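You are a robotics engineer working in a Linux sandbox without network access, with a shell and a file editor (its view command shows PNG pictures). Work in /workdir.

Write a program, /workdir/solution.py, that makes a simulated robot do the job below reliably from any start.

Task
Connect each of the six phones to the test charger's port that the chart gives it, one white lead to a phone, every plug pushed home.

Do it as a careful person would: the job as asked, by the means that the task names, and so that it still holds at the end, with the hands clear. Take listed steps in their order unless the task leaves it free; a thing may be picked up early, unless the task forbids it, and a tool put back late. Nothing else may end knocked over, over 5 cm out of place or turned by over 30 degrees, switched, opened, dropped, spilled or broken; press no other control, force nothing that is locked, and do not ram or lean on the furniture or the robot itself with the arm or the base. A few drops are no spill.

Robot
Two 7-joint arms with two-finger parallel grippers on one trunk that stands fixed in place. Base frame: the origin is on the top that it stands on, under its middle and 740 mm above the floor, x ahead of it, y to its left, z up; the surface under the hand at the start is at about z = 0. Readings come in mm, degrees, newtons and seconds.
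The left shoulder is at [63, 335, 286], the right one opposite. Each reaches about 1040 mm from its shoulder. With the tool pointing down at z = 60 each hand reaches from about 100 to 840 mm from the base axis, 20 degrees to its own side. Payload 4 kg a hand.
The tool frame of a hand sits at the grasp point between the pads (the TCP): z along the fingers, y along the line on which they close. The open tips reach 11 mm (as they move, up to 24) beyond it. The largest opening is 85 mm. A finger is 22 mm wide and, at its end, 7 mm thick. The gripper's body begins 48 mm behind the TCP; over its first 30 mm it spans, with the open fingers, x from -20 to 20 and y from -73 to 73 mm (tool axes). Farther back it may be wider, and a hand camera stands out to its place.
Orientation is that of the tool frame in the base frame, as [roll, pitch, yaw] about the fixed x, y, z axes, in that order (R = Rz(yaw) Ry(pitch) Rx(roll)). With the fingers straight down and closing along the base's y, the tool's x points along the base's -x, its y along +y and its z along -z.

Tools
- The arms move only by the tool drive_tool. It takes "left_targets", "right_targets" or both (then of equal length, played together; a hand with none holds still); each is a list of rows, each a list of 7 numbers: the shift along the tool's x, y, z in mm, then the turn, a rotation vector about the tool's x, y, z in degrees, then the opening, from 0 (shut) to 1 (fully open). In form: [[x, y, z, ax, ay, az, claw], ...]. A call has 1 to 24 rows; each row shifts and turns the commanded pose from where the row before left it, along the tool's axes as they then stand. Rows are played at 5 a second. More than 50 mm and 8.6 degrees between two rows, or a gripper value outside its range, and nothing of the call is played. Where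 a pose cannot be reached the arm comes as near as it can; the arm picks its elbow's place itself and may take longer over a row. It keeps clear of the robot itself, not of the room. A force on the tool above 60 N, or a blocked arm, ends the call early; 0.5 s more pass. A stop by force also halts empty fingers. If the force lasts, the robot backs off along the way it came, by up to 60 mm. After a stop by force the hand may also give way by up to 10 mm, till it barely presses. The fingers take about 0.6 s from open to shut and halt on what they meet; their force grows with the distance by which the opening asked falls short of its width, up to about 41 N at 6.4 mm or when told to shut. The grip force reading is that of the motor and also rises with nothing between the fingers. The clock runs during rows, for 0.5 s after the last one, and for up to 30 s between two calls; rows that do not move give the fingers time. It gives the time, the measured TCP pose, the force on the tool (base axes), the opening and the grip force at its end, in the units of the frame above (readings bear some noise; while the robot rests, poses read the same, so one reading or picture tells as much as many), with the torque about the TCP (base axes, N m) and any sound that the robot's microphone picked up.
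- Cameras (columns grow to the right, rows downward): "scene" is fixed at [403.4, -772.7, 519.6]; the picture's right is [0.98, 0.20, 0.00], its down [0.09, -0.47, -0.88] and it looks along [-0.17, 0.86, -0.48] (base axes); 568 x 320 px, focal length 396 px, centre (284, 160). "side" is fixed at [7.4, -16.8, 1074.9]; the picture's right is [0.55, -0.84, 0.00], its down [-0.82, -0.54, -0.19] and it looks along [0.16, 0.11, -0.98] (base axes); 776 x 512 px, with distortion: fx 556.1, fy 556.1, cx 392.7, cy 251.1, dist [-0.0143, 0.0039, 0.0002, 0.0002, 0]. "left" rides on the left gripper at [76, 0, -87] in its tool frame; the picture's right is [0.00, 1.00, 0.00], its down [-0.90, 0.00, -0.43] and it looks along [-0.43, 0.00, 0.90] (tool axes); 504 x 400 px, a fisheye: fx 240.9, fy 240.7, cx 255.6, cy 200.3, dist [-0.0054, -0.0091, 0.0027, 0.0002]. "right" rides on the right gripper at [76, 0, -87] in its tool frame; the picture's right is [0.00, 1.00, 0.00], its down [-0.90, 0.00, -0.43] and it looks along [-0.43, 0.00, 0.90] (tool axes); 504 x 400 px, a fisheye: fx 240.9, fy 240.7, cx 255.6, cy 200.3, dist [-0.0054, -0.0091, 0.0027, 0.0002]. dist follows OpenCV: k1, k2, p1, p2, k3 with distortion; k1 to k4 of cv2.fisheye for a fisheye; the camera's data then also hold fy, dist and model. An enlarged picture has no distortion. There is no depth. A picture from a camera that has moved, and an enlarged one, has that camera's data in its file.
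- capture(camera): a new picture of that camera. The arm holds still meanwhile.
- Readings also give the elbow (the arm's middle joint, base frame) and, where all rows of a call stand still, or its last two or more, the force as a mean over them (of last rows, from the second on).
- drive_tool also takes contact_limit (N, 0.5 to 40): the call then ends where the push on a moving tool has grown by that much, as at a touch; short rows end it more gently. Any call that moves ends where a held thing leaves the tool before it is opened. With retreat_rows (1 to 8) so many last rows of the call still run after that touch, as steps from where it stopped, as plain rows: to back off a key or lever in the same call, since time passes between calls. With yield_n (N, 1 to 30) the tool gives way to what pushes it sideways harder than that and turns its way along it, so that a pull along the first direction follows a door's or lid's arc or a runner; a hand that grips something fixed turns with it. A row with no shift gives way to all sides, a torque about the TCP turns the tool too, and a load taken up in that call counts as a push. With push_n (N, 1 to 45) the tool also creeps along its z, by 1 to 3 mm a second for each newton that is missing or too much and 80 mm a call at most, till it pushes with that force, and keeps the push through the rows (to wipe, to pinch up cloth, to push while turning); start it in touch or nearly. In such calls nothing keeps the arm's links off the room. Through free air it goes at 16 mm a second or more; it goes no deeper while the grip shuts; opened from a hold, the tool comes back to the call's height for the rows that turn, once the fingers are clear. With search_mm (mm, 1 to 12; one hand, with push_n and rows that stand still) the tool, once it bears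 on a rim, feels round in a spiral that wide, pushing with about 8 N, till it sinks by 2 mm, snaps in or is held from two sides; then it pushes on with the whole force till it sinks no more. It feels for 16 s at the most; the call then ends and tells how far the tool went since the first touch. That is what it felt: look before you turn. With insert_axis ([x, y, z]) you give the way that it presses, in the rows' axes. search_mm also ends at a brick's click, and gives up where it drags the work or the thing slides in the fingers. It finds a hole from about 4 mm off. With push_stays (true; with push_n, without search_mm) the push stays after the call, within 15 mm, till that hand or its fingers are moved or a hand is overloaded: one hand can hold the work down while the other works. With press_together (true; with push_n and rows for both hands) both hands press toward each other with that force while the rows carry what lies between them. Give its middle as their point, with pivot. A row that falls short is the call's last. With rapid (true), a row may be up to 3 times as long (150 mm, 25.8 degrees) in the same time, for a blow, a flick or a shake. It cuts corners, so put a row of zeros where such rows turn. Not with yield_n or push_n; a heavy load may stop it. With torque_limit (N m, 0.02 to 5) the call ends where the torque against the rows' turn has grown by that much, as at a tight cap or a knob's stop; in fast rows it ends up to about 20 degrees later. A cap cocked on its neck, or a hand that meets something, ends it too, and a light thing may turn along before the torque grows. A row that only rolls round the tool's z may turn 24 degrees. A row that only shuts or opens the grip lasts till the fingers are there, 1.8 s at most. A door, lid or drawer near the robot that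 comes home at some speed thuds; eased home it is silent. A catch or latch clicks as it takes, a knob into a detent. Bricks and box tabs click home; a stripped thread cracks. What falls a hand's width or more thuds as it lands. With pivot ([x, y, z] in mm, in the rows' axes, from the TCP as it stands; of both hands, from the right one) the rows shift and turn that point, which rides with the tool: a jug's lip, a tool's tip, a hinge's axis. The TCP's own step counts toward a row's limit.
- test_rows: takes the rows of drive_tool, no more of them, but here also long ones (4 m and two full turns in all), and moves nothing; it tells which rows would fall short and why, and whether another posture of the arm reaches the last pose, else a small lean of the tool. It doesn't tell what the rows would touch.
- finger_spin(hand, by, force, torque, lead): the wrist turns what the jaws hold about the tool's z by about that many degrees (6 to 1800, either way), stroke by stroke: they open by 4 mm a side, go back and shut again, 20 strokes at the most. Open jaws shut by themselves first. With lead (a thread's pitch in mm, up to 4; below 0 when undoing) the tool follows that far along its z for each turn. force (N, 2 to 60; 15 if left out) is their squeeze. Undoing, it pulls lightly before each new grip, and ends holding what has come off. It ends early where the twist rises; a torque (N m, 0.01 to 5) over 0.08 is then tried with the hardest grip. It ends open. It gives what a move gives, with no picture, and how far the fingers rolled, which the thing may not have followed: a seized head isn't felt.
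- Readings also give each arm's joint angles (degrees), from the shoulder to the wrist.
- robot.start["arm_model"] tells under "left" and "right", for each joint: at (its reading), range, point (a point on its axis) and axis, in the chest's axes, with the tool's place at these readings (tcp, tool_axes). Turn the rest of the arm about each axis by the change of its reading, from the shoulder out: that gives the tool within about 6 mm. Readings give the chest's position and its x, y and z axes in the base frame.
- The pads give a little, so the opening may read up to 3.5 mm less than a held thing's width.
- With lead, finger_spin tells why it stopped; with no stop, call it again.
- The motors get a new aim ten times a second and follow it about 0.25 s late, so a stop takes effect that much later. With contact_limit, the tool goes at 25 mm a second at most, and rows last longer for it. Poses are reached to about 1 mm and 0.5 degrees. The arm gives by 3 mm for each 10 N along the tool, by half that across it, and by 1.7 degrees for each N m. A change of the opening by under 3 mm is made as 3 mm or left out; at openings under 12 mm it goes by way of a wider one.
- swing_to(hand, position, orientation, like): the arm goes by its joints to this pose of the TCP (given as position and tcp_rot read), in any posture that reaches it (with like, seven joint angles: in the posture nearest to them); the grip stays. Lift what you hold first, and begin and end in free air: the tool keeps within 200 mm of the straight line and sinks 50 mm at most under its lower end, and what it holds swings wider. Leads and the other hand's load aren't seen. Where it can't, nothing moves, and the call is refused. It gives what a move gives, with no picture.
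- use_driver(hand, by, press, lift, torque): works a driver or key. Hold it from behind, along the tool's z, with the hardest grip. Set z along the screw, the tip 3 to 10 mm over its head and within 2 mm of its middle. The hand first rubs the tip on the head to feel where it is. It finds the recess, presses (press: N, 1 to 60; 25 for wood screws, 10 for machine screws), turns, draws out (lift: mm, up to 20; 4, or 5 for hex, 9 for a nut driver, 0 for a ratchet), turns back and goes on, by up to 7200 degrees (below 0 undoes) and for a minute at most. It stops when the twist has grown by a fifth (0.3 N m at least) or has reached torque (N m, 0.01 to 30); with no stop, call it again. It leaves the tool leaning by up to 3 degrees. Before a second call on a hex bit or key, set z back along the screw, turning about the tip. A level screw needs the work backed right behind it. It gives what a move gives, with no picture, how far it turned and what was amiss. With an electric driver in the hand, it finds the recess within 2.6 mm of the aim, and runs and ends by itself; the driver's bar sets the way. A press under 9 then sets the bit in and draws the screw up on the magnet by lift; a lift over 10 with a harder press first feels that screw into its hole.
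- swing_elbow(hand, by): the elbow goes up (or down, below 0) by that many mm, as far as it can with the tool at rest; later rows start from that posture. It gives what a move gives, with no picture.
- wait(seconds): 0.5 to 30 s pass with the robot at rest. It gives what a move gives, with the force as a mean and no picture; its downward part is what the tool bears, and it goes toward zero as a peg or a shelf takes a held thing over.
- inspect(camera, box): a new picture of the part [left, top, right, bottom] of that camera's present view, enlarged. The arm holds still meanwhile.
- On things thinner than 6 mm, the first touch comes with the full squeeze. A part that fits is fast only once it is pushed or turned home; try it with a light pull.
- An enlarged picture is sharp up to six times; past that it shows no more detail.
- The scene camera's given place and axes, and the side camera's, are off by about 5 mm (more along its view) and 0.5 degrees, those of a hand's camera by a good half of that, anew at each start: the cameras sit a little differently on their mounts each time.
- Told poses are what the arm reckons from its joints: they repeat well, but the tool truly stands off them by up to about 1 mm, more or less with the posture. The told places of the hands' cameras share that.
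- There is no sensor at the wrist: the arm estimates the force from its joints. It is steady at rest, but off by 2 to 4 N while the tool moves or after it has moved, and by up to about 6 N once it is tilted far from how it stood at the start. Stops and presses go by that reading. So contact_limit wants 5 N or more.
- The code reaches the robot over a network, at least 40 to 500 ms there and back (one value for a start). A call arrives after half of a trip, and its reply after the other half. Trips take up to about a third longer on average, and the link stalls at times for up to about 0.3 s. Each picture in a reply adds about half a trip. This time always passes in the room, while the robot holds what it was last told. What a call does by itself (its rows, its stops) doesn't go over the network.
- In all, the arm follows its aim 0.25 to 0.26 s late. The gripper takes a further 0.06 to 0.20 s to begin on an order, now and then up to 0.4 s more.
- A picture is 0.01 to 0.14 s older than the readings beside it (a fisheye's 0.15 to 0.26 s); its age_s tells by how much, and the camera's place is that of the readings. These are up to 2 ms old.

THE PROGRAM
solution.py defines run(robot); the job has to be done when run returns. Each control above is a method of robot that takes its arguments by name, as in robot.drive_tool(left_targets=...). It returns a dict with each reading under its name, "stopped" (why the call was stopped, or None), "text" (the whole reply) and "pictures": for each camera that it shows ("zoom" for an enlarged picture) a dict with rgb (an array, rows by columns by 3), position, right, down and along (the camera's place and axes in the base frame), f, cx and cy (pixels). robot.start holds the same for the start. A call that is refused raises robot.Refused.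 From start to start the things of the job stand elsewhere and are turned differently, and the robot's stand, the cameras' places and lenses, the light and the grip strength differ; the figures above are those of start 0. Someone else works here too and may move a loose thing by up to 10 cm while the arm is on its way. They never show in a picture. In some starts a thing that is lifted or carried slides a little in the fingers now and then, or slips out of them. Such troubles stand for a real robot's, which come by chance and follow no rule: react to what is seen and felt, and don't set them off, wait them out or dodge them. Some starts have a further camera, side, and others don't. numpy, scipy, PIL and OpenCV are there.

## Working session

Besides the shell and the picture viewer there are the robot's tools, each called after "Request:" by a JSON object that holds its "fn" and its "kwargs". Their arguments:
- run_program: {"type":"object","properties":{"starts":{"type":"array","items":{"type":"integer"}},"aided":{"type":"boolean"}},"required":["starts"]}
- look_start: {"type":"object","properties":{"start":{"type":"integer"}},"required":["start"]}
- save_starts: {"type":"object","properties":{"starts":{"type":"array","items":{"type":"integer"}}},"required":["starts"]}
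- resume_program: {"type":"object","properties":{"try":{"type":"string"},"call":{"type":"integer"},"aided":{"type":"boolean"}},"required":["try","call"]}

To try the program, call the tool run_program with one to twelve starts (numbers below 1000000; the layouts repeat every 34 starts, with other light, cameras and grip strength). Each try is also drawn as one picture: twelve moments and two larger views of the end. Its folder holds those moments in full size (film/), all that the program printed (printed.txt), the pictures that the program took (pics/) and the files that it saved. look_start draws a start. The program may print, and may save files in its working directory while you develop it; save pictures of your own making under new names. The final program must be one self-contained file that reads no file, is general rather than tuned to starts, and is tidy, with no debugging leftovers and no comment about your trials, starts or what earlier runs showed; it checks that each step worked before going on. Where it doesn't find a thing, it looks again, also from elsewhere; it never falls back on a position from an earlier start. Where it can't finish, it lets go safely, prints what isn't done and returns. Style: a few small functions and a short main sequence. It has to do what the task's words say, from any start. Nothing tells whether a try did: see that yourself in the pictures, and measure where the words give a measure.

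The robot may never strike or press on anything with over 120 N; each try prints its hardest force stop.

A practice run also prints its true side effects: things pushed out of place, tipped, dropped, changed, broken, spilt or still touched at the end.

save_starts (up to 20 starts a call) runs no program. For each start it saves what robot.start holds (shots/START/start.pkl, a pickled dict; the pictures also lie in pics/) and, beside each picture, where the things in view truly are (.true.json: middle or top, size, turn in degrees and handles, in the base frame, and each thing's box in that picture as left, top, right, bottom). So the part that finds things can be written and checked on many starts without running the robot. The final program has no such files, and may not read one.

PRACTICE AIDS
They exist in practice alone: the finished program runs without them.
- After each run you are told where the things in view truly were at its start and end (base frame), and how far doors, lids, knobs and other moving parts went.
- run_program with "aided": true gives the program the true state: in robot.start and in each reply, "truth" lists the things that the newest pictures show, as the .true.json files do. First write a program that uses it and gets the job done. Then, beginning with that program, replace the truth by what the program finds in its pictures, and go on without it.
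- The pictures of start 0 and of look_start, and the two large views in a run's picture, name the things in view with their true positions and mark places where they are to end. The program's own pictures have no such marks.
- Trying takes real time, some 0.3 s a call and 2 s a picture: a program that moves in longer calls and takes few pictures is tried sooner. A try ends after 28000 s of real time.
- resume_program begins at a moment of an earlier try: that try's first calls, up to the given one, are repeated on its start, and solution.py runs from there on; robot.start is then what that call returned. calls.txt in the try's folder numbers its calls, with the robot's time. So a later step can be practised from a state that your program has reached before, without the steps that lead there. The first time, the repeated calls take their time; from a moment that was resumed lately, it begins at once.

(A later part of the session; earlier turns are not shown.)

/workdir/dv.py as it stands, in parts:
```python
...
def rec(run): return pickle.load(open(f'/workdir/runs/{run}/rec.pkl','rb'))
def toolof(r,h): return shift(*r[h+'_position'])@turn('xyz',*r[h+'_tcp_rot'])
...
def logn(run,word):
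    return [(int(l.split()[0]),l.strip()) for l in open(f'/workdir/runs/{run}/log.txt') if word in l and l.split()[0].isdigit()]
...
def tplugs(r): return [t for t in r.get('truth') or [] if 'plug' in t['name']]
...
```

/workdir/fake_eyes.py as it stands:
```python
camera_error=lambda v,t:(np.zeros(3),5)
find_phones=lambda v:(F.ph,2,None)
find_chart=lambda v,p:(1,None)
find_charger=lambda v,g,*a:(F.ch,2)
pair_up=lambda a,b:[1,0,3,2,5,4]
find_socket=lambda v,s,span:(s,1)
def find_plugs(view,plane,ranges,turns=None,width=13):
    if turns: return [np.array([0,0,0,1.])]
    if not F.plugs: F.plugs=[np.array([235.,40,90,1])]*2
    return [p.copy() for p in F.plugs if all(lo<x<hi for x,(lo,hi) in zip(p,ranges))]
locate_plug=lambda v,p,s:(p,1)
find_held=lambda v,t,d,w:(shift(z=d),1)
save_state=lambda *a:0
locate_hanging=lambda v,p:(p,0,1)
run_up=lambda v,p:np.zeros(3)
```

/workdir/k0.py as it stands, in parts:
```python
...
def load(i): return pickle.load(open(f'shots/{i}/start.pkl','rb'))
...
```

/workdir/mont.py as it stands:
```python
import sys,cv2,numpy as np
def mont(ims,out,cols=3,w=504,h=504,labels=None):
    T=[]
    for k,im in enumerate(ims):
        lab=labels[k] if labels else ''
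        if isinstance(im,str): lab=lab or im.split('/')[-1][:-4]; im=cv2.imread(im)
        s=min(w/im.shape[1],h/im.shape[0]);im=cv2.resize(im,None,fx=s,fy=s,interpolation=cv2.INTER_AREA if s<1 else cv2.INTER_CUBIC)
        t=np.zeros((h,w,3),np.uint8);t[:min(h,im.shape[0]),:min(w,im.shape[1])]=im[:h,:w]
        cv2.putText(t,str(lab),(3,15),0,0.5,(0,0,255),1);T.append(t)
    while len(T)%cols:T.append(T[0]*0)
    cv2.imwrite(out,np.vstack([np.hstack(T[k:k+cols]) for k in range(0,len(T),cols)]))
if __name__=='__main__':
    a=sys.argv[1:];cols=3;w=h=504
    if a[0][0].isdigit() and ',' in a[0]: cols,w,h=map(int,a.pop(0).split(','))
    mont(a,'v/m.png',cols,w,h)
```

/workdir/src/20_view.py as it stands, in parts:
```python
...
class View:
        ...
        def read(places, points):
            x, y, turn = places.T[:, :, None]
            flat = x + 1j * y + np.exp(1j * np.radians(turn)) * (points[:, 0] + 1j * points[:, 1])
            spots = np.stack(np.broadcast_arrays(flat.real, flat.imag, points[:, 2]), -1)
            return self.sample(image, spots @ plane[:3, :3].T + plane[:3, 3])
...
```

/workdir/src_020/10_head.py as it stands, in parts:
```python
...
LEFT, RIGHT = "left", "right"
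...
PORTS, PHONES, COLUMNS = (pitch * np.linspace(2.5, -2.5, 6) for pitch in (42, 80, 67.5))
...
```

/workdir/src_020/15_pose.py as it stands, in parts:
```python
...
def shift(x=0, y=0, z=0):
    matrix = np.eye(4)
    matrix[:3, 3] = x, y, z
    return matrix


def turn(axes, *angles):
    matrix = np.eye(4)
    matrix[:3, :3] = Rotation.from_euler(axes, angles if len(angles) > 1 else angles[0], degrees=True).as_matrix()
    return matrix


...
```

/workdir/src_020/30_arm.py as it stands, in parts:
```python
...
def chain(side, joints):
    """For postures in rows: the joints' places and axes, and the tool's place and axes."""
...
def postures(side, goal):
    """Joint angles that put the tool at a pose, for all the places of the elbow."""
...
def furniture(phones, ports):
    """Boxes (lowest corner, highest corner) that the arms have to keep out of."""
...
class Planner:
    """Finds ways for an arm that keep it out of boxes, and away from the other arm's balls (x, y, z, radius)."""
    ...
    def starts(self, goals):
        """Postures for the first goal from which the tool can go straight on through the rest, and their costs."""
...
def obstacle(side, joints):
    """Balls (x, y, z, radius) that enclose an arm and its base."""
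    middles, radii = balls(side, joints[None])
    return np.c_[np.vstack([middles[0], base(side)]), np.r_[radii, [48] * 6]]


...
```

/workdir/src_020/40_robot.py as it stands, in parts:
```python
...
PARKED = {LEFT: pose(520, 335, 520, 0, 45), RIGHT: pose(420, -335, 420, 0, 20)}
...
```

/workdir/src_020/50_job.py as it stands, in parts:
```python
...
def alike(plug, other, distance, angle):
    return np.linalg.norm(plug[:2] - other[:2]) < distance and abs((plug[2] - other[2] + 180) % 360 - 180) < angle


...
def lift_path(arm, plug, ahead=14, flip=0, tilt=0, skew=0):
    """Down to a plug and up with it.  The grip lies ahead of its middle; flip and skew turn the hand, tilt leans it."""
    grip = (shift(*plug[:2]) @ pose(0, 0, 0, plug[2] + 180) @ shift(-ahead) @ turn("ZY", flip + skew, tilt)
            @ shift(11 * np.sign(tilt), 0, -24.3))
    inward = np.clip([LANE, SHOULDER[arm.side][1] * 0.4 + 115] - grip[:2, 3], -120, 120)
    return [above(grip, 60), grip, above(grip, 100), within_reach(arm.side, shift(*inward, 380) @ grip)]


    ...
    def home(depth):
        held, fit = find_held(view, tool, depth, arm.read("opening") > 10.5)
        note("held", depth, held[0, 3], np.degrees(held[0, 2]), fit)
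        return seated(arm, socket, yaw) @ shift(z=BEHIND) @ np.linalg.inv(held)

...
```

View /workdir/v/m.png

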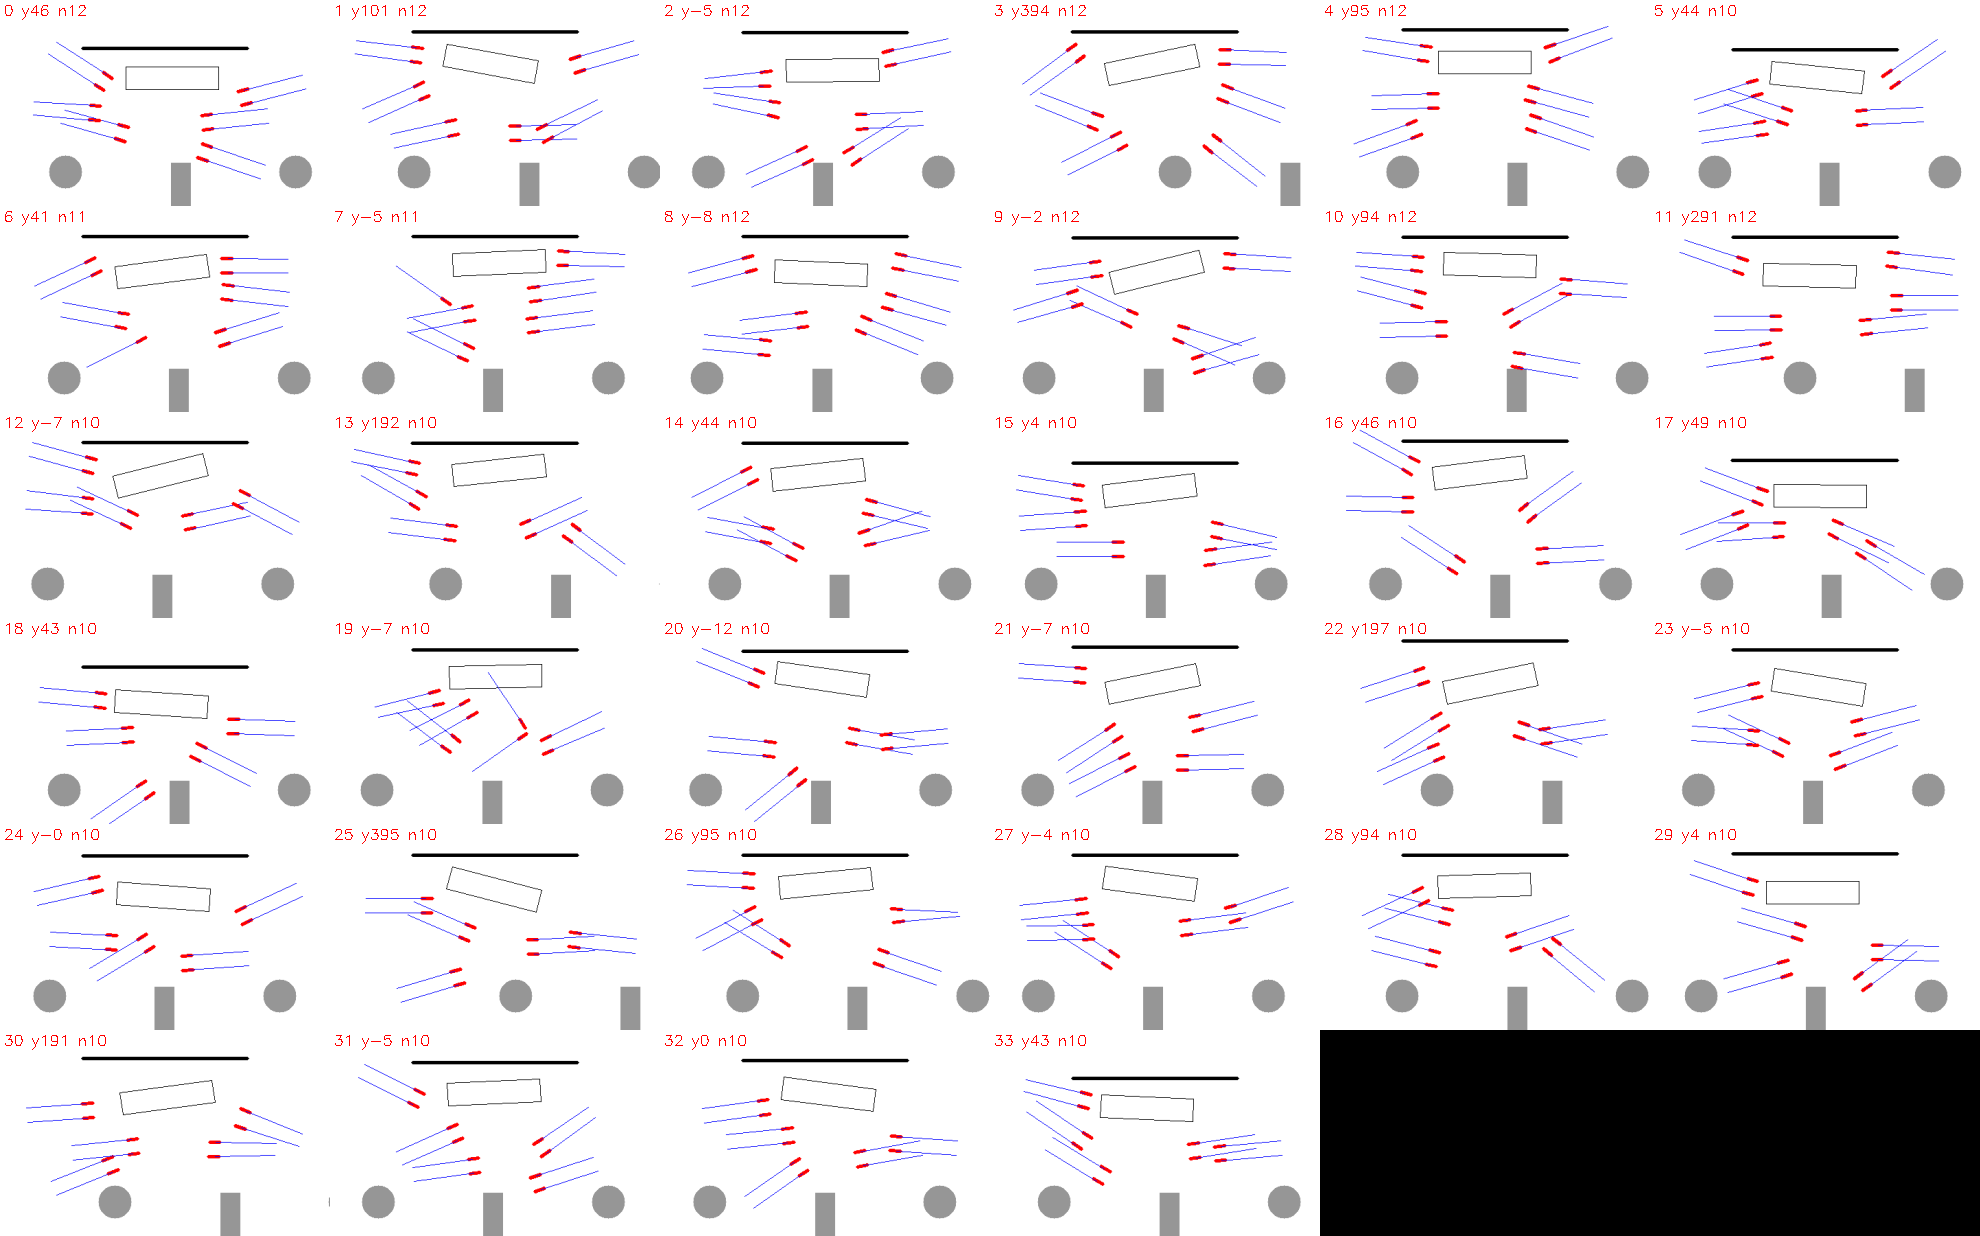

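View /workdir/v/n.png

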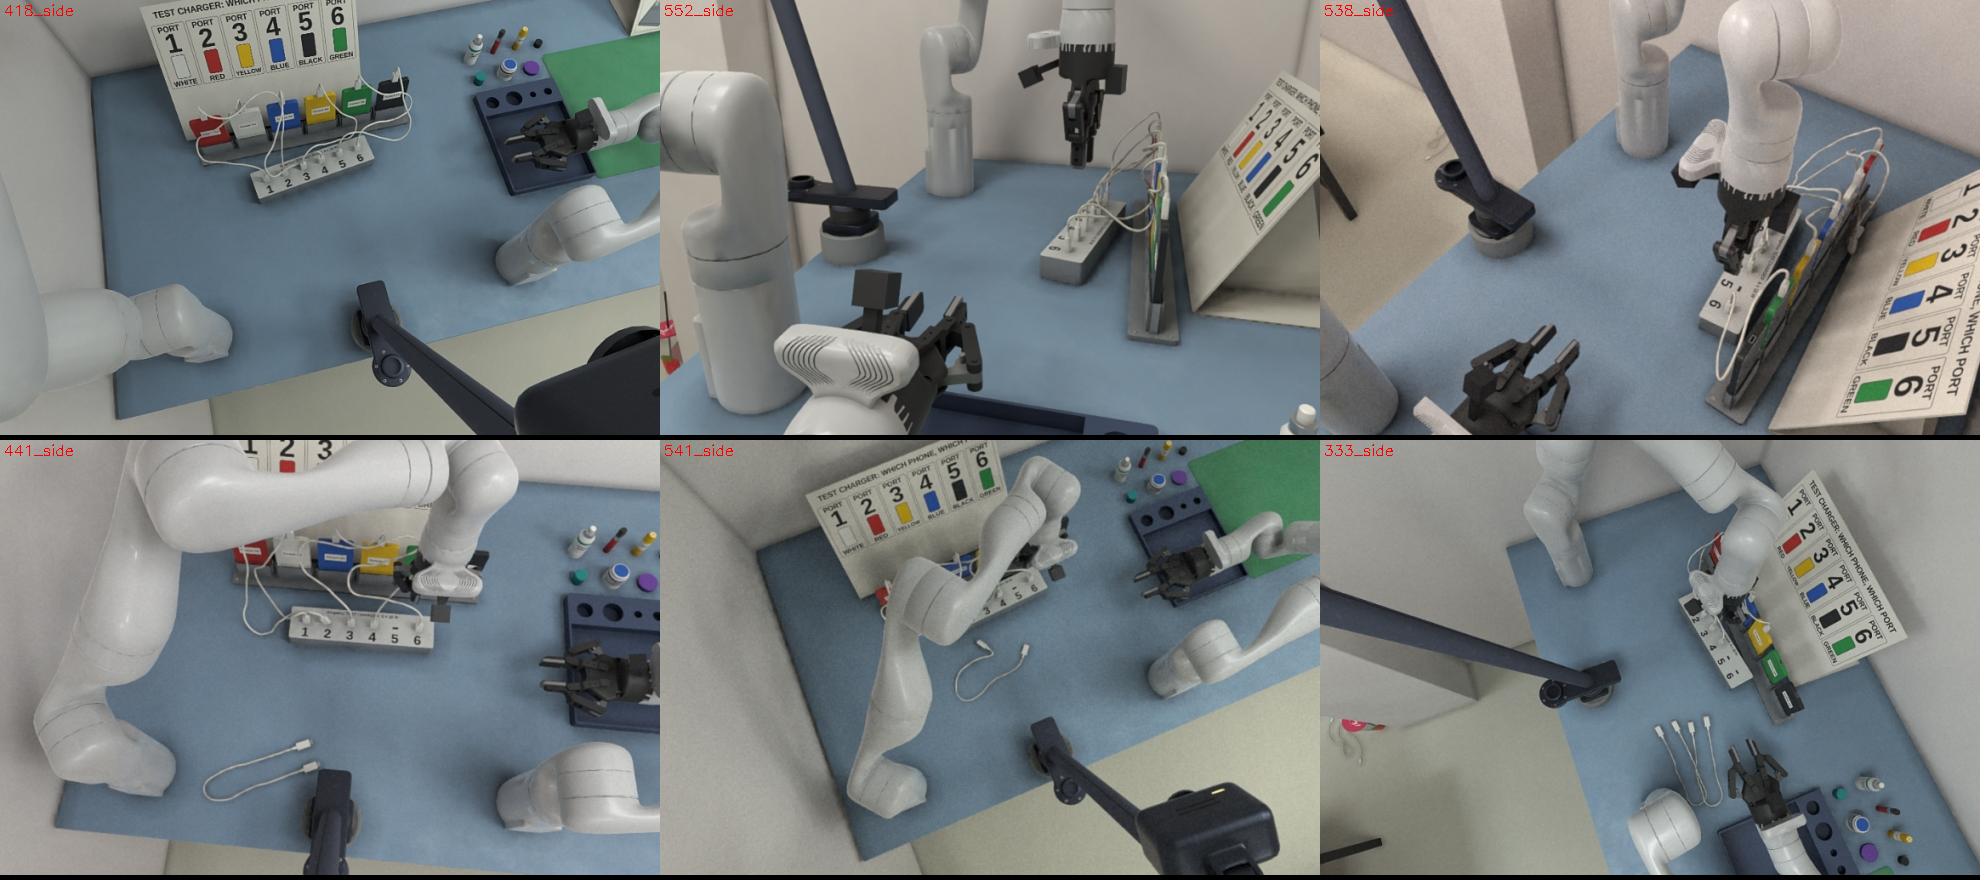

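```bash
cd /workdir
cat > b7.py <<'EOF'
exec(open('dv.py').read())
import warnings;warnings.simplefilter('ignore')
L=pickle.load(open('v/lay.pkl','rb'))
class A: pass
def park(h,boxes):
    q=postures(h,PARKED[h]);return q[np.argmin(abs(q[:,0:6:2]).sum(1)/4-chain(h,q)[0][:,3,2]/5)]
def job(s):
    ph,ch,P=L[s];boxes=furniture(ph,[(shift(*ch[:2],38)@turn('Z',ch[2])@shift(y=p))[:3,3] for p in PORTS]);out=[]
    pl={h:Planner(h,park(h,boxes),boxes,obstacle(o,park(o,boxes))) for h,o in((LEFT,RIGHT),(RIGHT,LEFT))}
    for p in P:
        p=np.array(p);r={}
        for h,ahead in((RIGHT,14),(LEFT,-11)):
            a=A();a.side=h
            for flip in(0,180):
                for skew in(0,20,-20):
                    r[h[0],flip,0,skew]=min(pl[h].starts(lift_path(a,p,ahead,flip,0,skew))[1],default=np.inf)
        tw=(shift(*p[:2])@turn('Z',p[2])@[0,-42,0,1])[:2]
        out.append((p,any(alike(np.array(o),[*tw,p[2]],8,12) for o in P),r))
    return out
import multiprocessing as mp
with mp.Pool(2) as p: O=p.map(job,range(34))
pickle.dump(O,open('/tmp/styles.pkl','wb'))
import collections;C=collections.Counter()
for s,out in enumerate(O):
    txt=[]
    for p,r0,r in out:
        if not r0: continue
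        tw=min(out,key=lambda o:np.linalg.norm(o[0][:2]-(shift(*p[:2])@turn('Z',p[2])@[0,-42,0,1])[:2]))
        def cls(r):
            for name,keys in(('R',[('r',0,0,0)]),('L',[('l',0,0,0),('l',180,0,0)]),('Rs',[('r',0,0,20),('r',0,0,-20)]),('Ls',[('l',f,0,k) for f in(0,180) for k in(20,-20)]),('Rf',[('r',180,0,k) for k in(0,20,-20)])):
                if min(r[k] for k in keys)<150: return name
            return '-'
        c=cls(r),cls(tw[2]);C[c]+=1
        if c[0] not in('R','L'): txt.append(f'{c[0]}/{c[1]}{p[:3].round().astype(int)}')
    if txt: print(s,*txt)
print(C)
EOF
OMP_NUM_THREADS=1 python3 b7.py
```

```text
0 Rs/R[ 342  215 -123]
1 -/L[422 329 -96]
3 -/-[167 510 -63] -/L[420 639 -53]
4 -/R[425 270 -99]
8 -/R[410 220 -75]
9 -/R[396 175 -82]
10 -/-[89 -4 80] -/R[413 292 -94]
11 -/-[158 439 -81] -/-[240 409 -90] -/L[ 407  504 -108]
12 -/R[ 426  210 -105]
15 -/R[348 229 -99]
16 -/R[ 424  254 -118]
17 Ls/R[ 335  204 -111]
18 -/R[341 232 -95]
20 -/R[ 406  183 -112]
21 -/R[415 213 -94]
24 -/R[403 210 -77]
25 -/-[132 513 -73]
26 -/L[416 320 -93]
29 -/R[ 398  188 -108]
33 -/R[ 376  247 -103]
Counter({('R', 'R'): 110, ('L', 'L'): 13, ('-', 'R'): 13, ('R', '-'): 11, ('L', 'R'): 10, ('-', '-'): 5, ('-', 'L'): 4, ('L', '-'): 3, ('Rs', 'R'): 1, ('R', 'Rf'): 1, ('Ls', 'R'): 1, ('R', 'L'): 1})
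```

```bash
cd /workdir && cat > b8.py <<'EOF'
exec(open('dv.py').read())
rows=[]
for run in sorted(glob.glob('runs/020_*')):
    run=run[5:];R=rec(run);N={r['n']:r for r in R}
    for n,l in logn(run,' touch 0 '):
        e=np.array(l.split('[')[1].split(']')[0].split(),float);T=toolof(N[n],LEFT);home=T@shift(*-e)
        pre=toolof(N[n-1],LEFT)
        sock=np.array([l2 for m,l2 in logn(run,' socket [') if m<n][-1].split('[')[1].split(']')[0].split(),float)
        # true plug position once home
        later=[r for r in R if r['n']>n+3 and r.get('truth')];tp=[t for r in later[:6] for t in tplugs(r) if np.linalg.norm(t['centre']-sock-[0,0,12.5])<4 and t['tilt']<3]
        tr=np.mean([t['centre'] for t in tp],0)[:2]-sock[:2] if tp else [np.nan]*2
        rows.append([sock[2]>100,*(pre[:3,3]-home[:3,3])[:2],*(T[:3,3]-home[:3,3])[:2],-e[2],*tr,int(run.split('start')[1])])
A=np.array(rows)
for k in(1,0):
    B=A[(A[:,0]==k)&(A[:,5]>3.5)&(A[:,5]<7.6)];print('phone' if k else 'charger',len(B),'mean',np.nanmean(B[:,1:8],0),'sd',np.nanstd(B[:,1:8],0));print(' corr with height',np.corrcoef(B[:,1:6].T)[-1])
    for s in np.unique(B[:,8]): C=B[B[:,8]==s];print('  ',int(s),C[:,5].round(1),'x',C[:,3].round(1),'y',C[:,4].round(1))
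EOF
python3 b8.py
```

```text
phone 41 mean [ 0.06 -0.31  0.49 -0.2   5.86 -0.91 -0.14] sd [0.37 0.51 0.36 0.36 0.54 1.13 0.46]
 corr with height [-0.2  -0.1  -0.13 -0.32  1.  ]
   1 [5.1 6.2 6.8 6.8 6.6 6.4 5.2] x [1.1 0.4 0.4 0.8 0.6 0.2 1.1] y [-0.3 -0.4 -0.9 -0.6 -0.3 -0.4 -0.6]
   2 [5.7 6.2 6.2 6.3 6. ] x [0.7 1.2 0.2 0.3 0.5] y [ 0.1 -0.1 -0.4 -0.6 -0.2]
   3 [5.9 5.8] x [0.2 0.6] y [0.2 0.6]
   7 [6.  5.6 4.9 5.9 6.1] x [-0.1  0.6  0.1  0.5  0.7] y [-0.4 -0.1 -0.5  0.  -0.5]
   9 [6.  5.5 5.4 5.8] x [0.8 0.7 1.  0.8] y [ 0.2 -0.1  0.1  0.1]
   11 [6.1 6.1 5.7 5.8] x [0.5 1.1 0.1 0.1] y [ 0.1 -0.2 -0.  -0.2]
   12 [5.2 5.3 5.1 5.5] x [0.  0.5 1.  0.4] y [ 0.2 -0.4 -0.2 -0.7]
   13 [4.8 5.6 5.9 5.1 5.6] x [ 0.4  0.5  0.6 -0.2  1. ] y [ 0.3  0.3 -0.5 -0.8  0.1]
   15 [6.8 5.7 6.2 6.5 7. ] x [ 0.3 -0.   0.1 -0.1  0.3] y [-0.8  0.6 -0.3 -0.3 -0.3]
charger 46 mean [-0.   -0.03  0.17 -0.2   5.53  1.05 -0.34] sd [0.48 0.39 0.49 0.45 0.88 0.58 0.52]
 corr with height [-0.32 -0.07  0.02 -0.04  1.  ]
   1 [4.7 4.6 7.5 6.8 6.  5.3 5.9] x [ 0.8  0.7 -0.1  0.2  0.1 -0.  -0.1] y [-0.3 -0.4  0.3  0.5  0.3 -0.2 -0.2]
   2 [5.5 4.8 5.7 4.2 6.3] x [-0.   0.3  0.3  0.2  0.7] y [ 0.4 -0.1 -0.7 -1.1 -0.4]
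   3 [5.  4.7] x [0.4 0.6] y [0.3 0.2]
   7 [5.5 4.5 6.  4.1 6.8 6. ] x [ 0.3 -0.4  0.6  0.6  1.2 -0.4] y [ 0.1  0.  -0.8  0.  -0.4  0.1]
   9 [4.8 4.4 4.5 4.8 5.9 7.1 7.  6.3 4.8] x [ 0.6  0.   0.6  0.1 -0.1  0.1 -0.6  0.4  0.5] y [-0.3 -0.9 -0.4  0.1 -0.6 -0.8  0.3  0.1 -0.2]
   11 [4.  5.9 4.9 5.5] x [-1.1  1.4  0.1 -0.7] y [0.1 0.6 0.1 0.1]
   12 [4.5 7.  6.2 6.3] x [ 0.   0.4  0.7 -0.3] y [-0.3 -0.7 -0.1 -1.1]
   13 [6.  4.8 5.8 6.1 5.9] x [-0.1 -0.   0.1 -0.8  0.7] y [ 0.1  0.5 -0.4 -0.2 -0.4]
   15 [5.8 5.8 5.9 4.5] x [ 0.2 -0.1 -0.2 -0.2] y [-0.3 -1.1 -1.2 -0.1]
```

```bash
cd /workdir && wc -l src/* fp.py fake.py fake_eyes.py dev_tail.py && cat src/10_head.py src/15_pose.py
```

```text
   23 src/10_head.py
   41 src/15_pose.py
  232 src/20_view.py
  168 src/30_arm.py
  116 src/40_robot.py
  383 src/50_job.py
   47 fp.py
   61 fake.py
   15 fake_eyes.py
   48 dev_tail.py
 1134 total
"""Connects each phone to the charger port that the chart gives it.

A lead lies flat, but its plugs go in upright.  So the right hand takes a plug
across its front and passes it to the left hand, which takes it from behind and
plugs it in.  The lead's other plug is caught while it hangs from the left hand.

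Lengths are in mm and angles in degrees.  Poses are 4 x 4 matrices.  A plug's
frame lies in the middle of its body, with z toward its tip and y across its width.
"""
import warnings

import cv2
import numpy as np
from scipy.optimize import linear_sum_assignment
from scipy.spatial.transform import Rotation

warnings.filterwarnings("ignore", "Gimbal lock")

LEFT, RIGHT = "left", "right"

# Offsets from the middle of their row, from left to right, which is from port 1 to port 6.
PORTS, PHONES, COLUMNS = (pitch * np.linspace(2.5, -2.5, 6) for pitch in (42, 80, 67.5))
CHARGER_TOP, PHONE_TOP = 38.5, 146.5


# ---------------------------------------------------------------- poses

def shift(x=0, y=0, z=0):
    matrix = np.eye(4)
    matrix[:3, 3] = x, y, z
    return matrix


def turn(axes, *angles):
    matrix = np.eye(4)
    matrix[:3, :3] = Rotation.from_euler(axes, angles if len(angles) > 1 else angles[0], degrees=True).as_matrix()
    return matrix


def pose(x, y, z, yaw, pitch=0):
    """A hand with its camera's side toward the bearing yaw, its fingers tilted from straight down toward that side."""
    return shift(x, y, z) @ turn("ZYX", yaw, -pitch, 180)


def steps(start, goals, stride=40):
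    """Poses in straight lines from start through the goals, near enough together for one row each."""
    path = []
    for goal in goals:
        way = goal[:3, 3] - start[:3, 3]
        twist = Rotation.from_matrix(start[:3, :3].T @ goal[:3, :3]).as_rotvec()
        count = int(np.ceil(max(np.linalg.norm(way) / stride, np.degrees(np.linalg.norm(twist)) / 7, 1e-3)))
        for part in np.arange(1, count + 1) / count:
            path.append(shift(*way * part) @ start)
            path[-1][:3, :3] = start[:3, :3] @ Rotation.from_rotvec(twist * part).as_matrix()
        start = goal
    return path


def grid(*ranges):
    return np.stack(np.meshgrid(*ranges, indexing="ij"), -1).reshape(-1, len(ranges)).astype(float)


def above(place, height):
    return shift(z=height) @ place
```

```bash
cd /workdir && cat src/20_view.py
```

```text
# ---------------------------------------------------------------- pictures

class View:
    """A hand camera's picture, sampled at points of the base frame."""

    def __init__(self, picture, camera):
        self.picture, self.position, self.axes = picture, camera[:3, 3], camera[:3, :3]
        self.colour = np.log(picture["rgb"].astype(np.float32) + 8)
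        self.grey = self.colour.mean(2)
        self.white = self.colour[..., 0] - self.colour[..., 2] + 0.3 * self.grey  # as against the blue table

    def pixel(self, points):
        picture = self.picture
        x, y, z = np.moveaxis((points - self.position) @ self.axes, -1, 0)
        if picture.get("model") == "fisheye":
            radius = np.hypot(x, y) + 1e-9
            angle = np.arctan2(radius, z)
            scale = angle * np.polyval([*picture["dist"][::-1], 1], angle ** 2) / radius
        else:
            scale = 1 / np.maximum(z, 1e-3)
        return np.stack([picture["cx"] + picture["f"] * x * scale,
                         picture["cy"] + picture.get("fy", picture["f"]) * y * scale], -1)

    def sample(self, image, points):
        """The image's values at a two-dimensional array of points."""
        return cv2.remap(image, self.pixel(points).astype(np.float32), None, cv2.INTER_LINEAR,
                         borderMode=cv2.BORDER_REPLICATE)

    def reader(self, image, plane=np.eye(4)):
        """A function that reads the image at a thing's points, for many places (x, y, turn) of it on a plane."""
        def read(places, points):
            x, y, turn = places.T[:, :, None]
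            flat = x + 1j * y + np.exp(1j * np.radians(turn)) * (points[:, 0] + 1j * points[:, 1])
            spots = np.stack(np.broadcast_arrays(flat.real, flat.imag, points[:, 2]), -1)
            return self.sample(image, spots @ plane[:3, :3].T + plane[:3, 3])
        return read


def best_fit(score, guess, spans, counts):
    """The parameters near a guess that score highest, by ever finer grids, and their score."""
    guess, spans, counts = (np.array(value, float) for value in (guess, spans, counts))
    for _ in range(4):
        trials = guess + grid(*(np.linspace(-span, span, 2 * int(count) + 1) for span, count in zip(spans, counts)))
        scores = np.concatenate([score(part) for part in np.array_split(trials, len(trials) // 4000 + 1)])
        guess, spans, counts = trials[scores.argmax()], spans / np.maximum(counts, 1), np.minimum(counts, 3)
    return guess, scores.max()


def contrast(first, second, enough=0.5):
    return np.minimum(np.linalg.norm(first - second, axis=-1), enough).mean(1)


def find_phones(view):
    """The place of the row of phones, how well it fits, and the phones' colours from left to right."""
    read = view.reader(view.colour)

    def score(places):
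        face = lambda across, height: read(places, grid([-4.5], PHONES + across, [height + 1.5]))
        middle = face(0, 125)
        edges = sum(contrast(middle, face(*spot)) for spot in ((38, 125), (-38, 125), (0, 158), (0, 84), (0, 101)))
        flaws = sum(contrast(middle, face(*spot)) for spot in ((27, 125), (-27, 125), (15, 138), (0, 70), (0, 50)))
        return edges - flaws

    place, fit = best_fit(score, [450, 200, 0], [90, 300, 6], [18, 75, 2])
    return place, fit, np.median(read(place[None], grid([-4.5], PHONES, range(114, 136, 3))).reshape(6, -1, 3), 1)


def find_chart(view, phones):
    """How well the chart behind the phones fits, and its colours from port 1 on."""
    read = view.reader(view.colour)

    def row(places, across, height):
        return read(places, grid([0.62 * height], COLUMNS + across, [154 + height]))

    def score(places):
        middle, paper = row(places, 0, 0), np.maximum(row(places, 21, 0), row(places, -21, 0))
        words = np.mean([paper - row(places, across, -30) for across in (-12, -4, 4, 12)], (0, 3))
        flaws = sum(contrast(middle, row(places, *spot)) for spot in ((8, 13), (-8, 13), (8, -13), (-8, -13)))
        return 2 * contrast(middle, paper) + 2 * np.minimum(words.min(1), 0.2) - flaws - contrast(paper, row(places, 0, -50))

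    place, fit = best_fit(score, phones + [135, 0, 0], [50, 110, 9], [12, 28, 5])
    return fit, np.median([row(place[None], across, height)[0] for across in (-5, 5) for height in (-10, 0, 10)], 0)


def find_charger(view, guess):
    """The place of the charger's row of ports, and how well it fits."""
    read = view.reader(view.grey)

    def score(places):
        def darker(ahead, across):
            return np.minimum(light - read(places, grid(ahead, across, [CHARGER_TOP])), 0.4).mean(1)

        blank = read(places, grid([-28, 0, 14], np.r_[PORTS + 21, -126], [CHARGER_TOP]))
        light = blank.mean(1, keepdims=True)
        return (darker([0], PORTS) + darker([-22], PORTS) + darker([-39], PORTS) + darker([37], PORTS)
                + darker([-15, 15], [-141, 141]) - 4 * blank.std(1))

    return best_fit(score, guess, [70, 100, 21], [23, 25, 10])


def pair_up(chart, phones):
    """For each port, the number from the left of the phone that has its colour."""
    chart, phones = (colours - colours.mean(0) for colours in (chart, phones))
    return linear_sum_assignment(((chart[:, None] - phones) ** 2).sum(2))[1]


def camera_error(view, tool):
    """How far a hand's camera stands off its told place (tool axes), from the light strips on its open fingers."""
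    grey, length = cv2.GaussianBlur(np.exp(view.grey), (0, 0), 0.7), np.arange(-22, 0, 3)

    def score(errors):
        def level(across, along):
            points = grid([11], np.r_[across, np.negative(across)], along) - errors[:, None]
            return view.sample(grey, points @ tool[:3, :3].T + tool[:3, 3]).mean(1)

        return sum(np.maximum(edge, 0) ** 0.5 for step in (0.4, 1.2) for edge in (
            level([44.5 + step], length) - level([44.5 - step], length),
            level([49.5 - step], length) - level([49.5 + step], length),
            level([46, 47, 48], [-25 + 2 * step]) - level([46, 47, 48], [-25 - 2 * step]))) / level([44, 47, 50], length) ** 0.5

    return best_fit(score, [0, 0, 0], [8, 7, 10], [12, 10, 10])


def find_plugs(view, plane, ranges, turns=(0, 180), width=13):
    """The plugs within ranges (x, y) of a plane, as rows of x, y, the turn of the tip, and the fit; the best first."""
    read = view.reader(view.white, plane)
    outline = grid(np.arange(-31, 28, 2), np.arange(-11, 12, 2), [0])
    half = np.select([outline[:, 0] > end for end in (19, 12, -12, -19)], [-1, width / 3, width / 2, 2.7], 1.75)
    shape = np.clip((half - abs(outline[:, 1])) / 2 + 0.5, 0, 1)
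    shape = (shape - shape.mean()) / np.linalg.norm(shape - shape.mean())

    def score(places):
        seen = read(places, outline)
        return seen @ shape / np.sqrt(seen.var(1) * len(shape) + 0.3)

    xs, ys = (np.arange(low, high, 2) for low, high in ranges)
    spots = grid(xs, ys, [0])
    image = read(grid(xs, [0], [0]), grid([0], ys, [0]))
    blobs = cv2.GaussianBlur(image, (0, 0), 2) - cv2.GaussianBlur(image, (0, 0), 6)
    peaks = np.flatnonzero((blobs == cv2.dilate(blobs, np.ones((13, 13)))) & (blobs > 0.08))
    plugs = []
    for peak in peaks[np.argsort(-blobs.flat[peaks])][:24]:
        place, fit = best_fit(score, spots[peak] + [0, 0, turns[0]], [8, 8, turns[1]], [3, 3, turns[1] // 12])
        if fit > 0.77 and all(np.linalg.norm(place[:2] - other[:2]) > 10 for other in plugs):
            plugs.append(np.r_[place, fit])
    return sorted(plugs, key=lambda plug: -plug[3])


def find_socket(view, socket, span):
    """The pose of the socket near a guess, and how well it fits: a dark slot in a lighter rim."""
    read = view.reader(cv2.GaussianBlur(view.grey, (0, 0), 1), socket)
    length, ends = np.linspace(-3.6, 3.6, 5), [-0.7, 0.7]

    def score(places):
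        level = lambda across, along: read(places, grid(across, along, [0])).mean(1)
        sides = [level([sign * 2.05], length) - level([sign * 1.2], length) for sign in (-1, 1)]
        sides += [level(ends, [sign * 5.0]) - level(ends, [sign * 4.1]) for sign in (-1, 1)]
        return np.mean(sides, 0) + np.min(sides, 0)

    (x, y, _), fit = best_fit(score, [0, 0, 0], [span, span, 0], [4 * span, 4 * span, 0])
    return socket @ shift(x, y), fit


def outline(view, plug):
    """A mesh of points through a plug that faces the camera, and how far the plug covers each."""
    eye = np.linalg.solve(plug, [*view.position, 1])[:3]
    across = np.cross(eye, [0, 0, 1])
    axes = np.array([np.cross(across, eye), across])
    points = grid(np.arange(-36, 24, 1.5), np.arange(-12, 13, 1.5)) @ (axes / np.linalg.norm(axes, axis=1)[:, None])
    x, y, z = np.moveaxis(points + np.linspace(-0.2, 0.2, 161)[:, None, None] * (points - eye), -1, 0)
    body = np.max([abs(x) - 3.7, abs(y) - 6.2, abs(z) - 11.7], 0)
    cord = np.maximum(np.hypot(x, y) - np.where(z > -19, 2.5, 1.75), z)
    cover = np.clip(0.5 - np.minimum(body, cord).min(0) / 2, 0, 1)
    return points @ plug[:3, :3].T + plug[:3, 3], cover.reshape(40, -1)


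def locate_plug(views, plug, spans):
    """Where a plug in the air is, within spans of a guess along the guess's axes, and how well its outline fits."""
    outlines = [(view, cv2.GaussianBlur(view.white, (0, 0), 1.5), *outline(view, plug)) for view in views]

    def score(offsets):
        fits = []
        for view, image, points, cover in outlines:
            seen = view.sample(image, points + (offsets @ plug[:3, :3].T)[:, None]).reshape(-1, *cover.shape)
            seen -= seen.mean((1, 2), keepdims=True)
            fits.append((seen * cover).sum((1, 2)) / np.sqrt(((seen ** 2).sum((1, 2)) + 0.3) * cover.var() * cover.size))
            for axis in (-1, -2):
                edges = np.diff(cover, axis=axis)
                fits.append((np.tanh(np.diff(seen, axis=axis) / 0.08) * edges).sum((1, 2)) / abs(edges).sum())
        return np.mean(fits, 0)

    offset, fit = best_fit(score, [0, 0, 0], spans, np.ceil(np.divide(spans, 2.5)))
    return plug @ shift(*offset), fit


def locate_hanging(views, plug):
    """Where a hanging plug is, how far it is turned about the upright from a guess, and how well that fits."""
    plug = locate_plug(views, plug, (18, 35, 15))[0]
    fits = [(*locate_plug(views, plug @ turn("Z", -twist), (5, 10, 5)), twist) for twist in range(-84, 90, 12)]
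    plug, fit, twist = max(fits, key=lambda fit: fit[1])
    return plug, twist, fit


def run_up(view, plug):
    """The way from a plug on the table to where the table ahead of it is bare enough for the fingers to land."""
    runs, read = np.arange(0, 40, 12), view.reader(view.white, shift(z=4))
    seen = np.array([read(plug[None, :3], grid(np.arange(2, 27, 2) + run, [-18, -15, -12, 12, 15, 18], [0]))[0]
                     for run in runs])
    clutter = np.percentile(abs(seen - np.median(seen)), 92, axis=1)
    return turn("Z", plug[2])[:3, 0] * runs[np.argmin(clutter + runs / 150)]


def find_held(view, tool, depth, wide):
    """The frame in the tool of a plug that is held from behind, by the edges of its body and its tip."""
    read = view.reader(cv2.GaussianBlur(view.colour, (0, 0), 1), tool @ turn("X", 90))
    body, tip, middle, corner = (4, 1.2, 3, 5.2) if wide else (6.5, 4.1, 0.7, 2.7)

    def score(trials):
        places = np.c_[trials[:, 0], np.full(len(trials), depth), trials[:, 1]]

        def edge(out, along, across):
            inner, outer = (read(places, grid([out + side], [along], [-across, across])) for side in (-0.3, 0.3))
            return contrast(inner, outer, 0.3)

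        flaws = np.sort([edge(body, along, middle) for along in np.arange(-9, 10)], 0)[-2:].sum(0)
        return (edge(tip, 18.2, middle) - edge(tip, 18.2, corner) + edge(body, 11.7, middle) + edge(body, 11.3, corner)
                + 2 * edge(body, -11.7, middle) - flaws - (trials[:, 1] / 40) ** 2)

    (x, lean), fit = best_fit(score, [0, 0], [9, 20], [45, 20])
    return shift(x, 0, depth) @ turn("Y", -lean), fit
```

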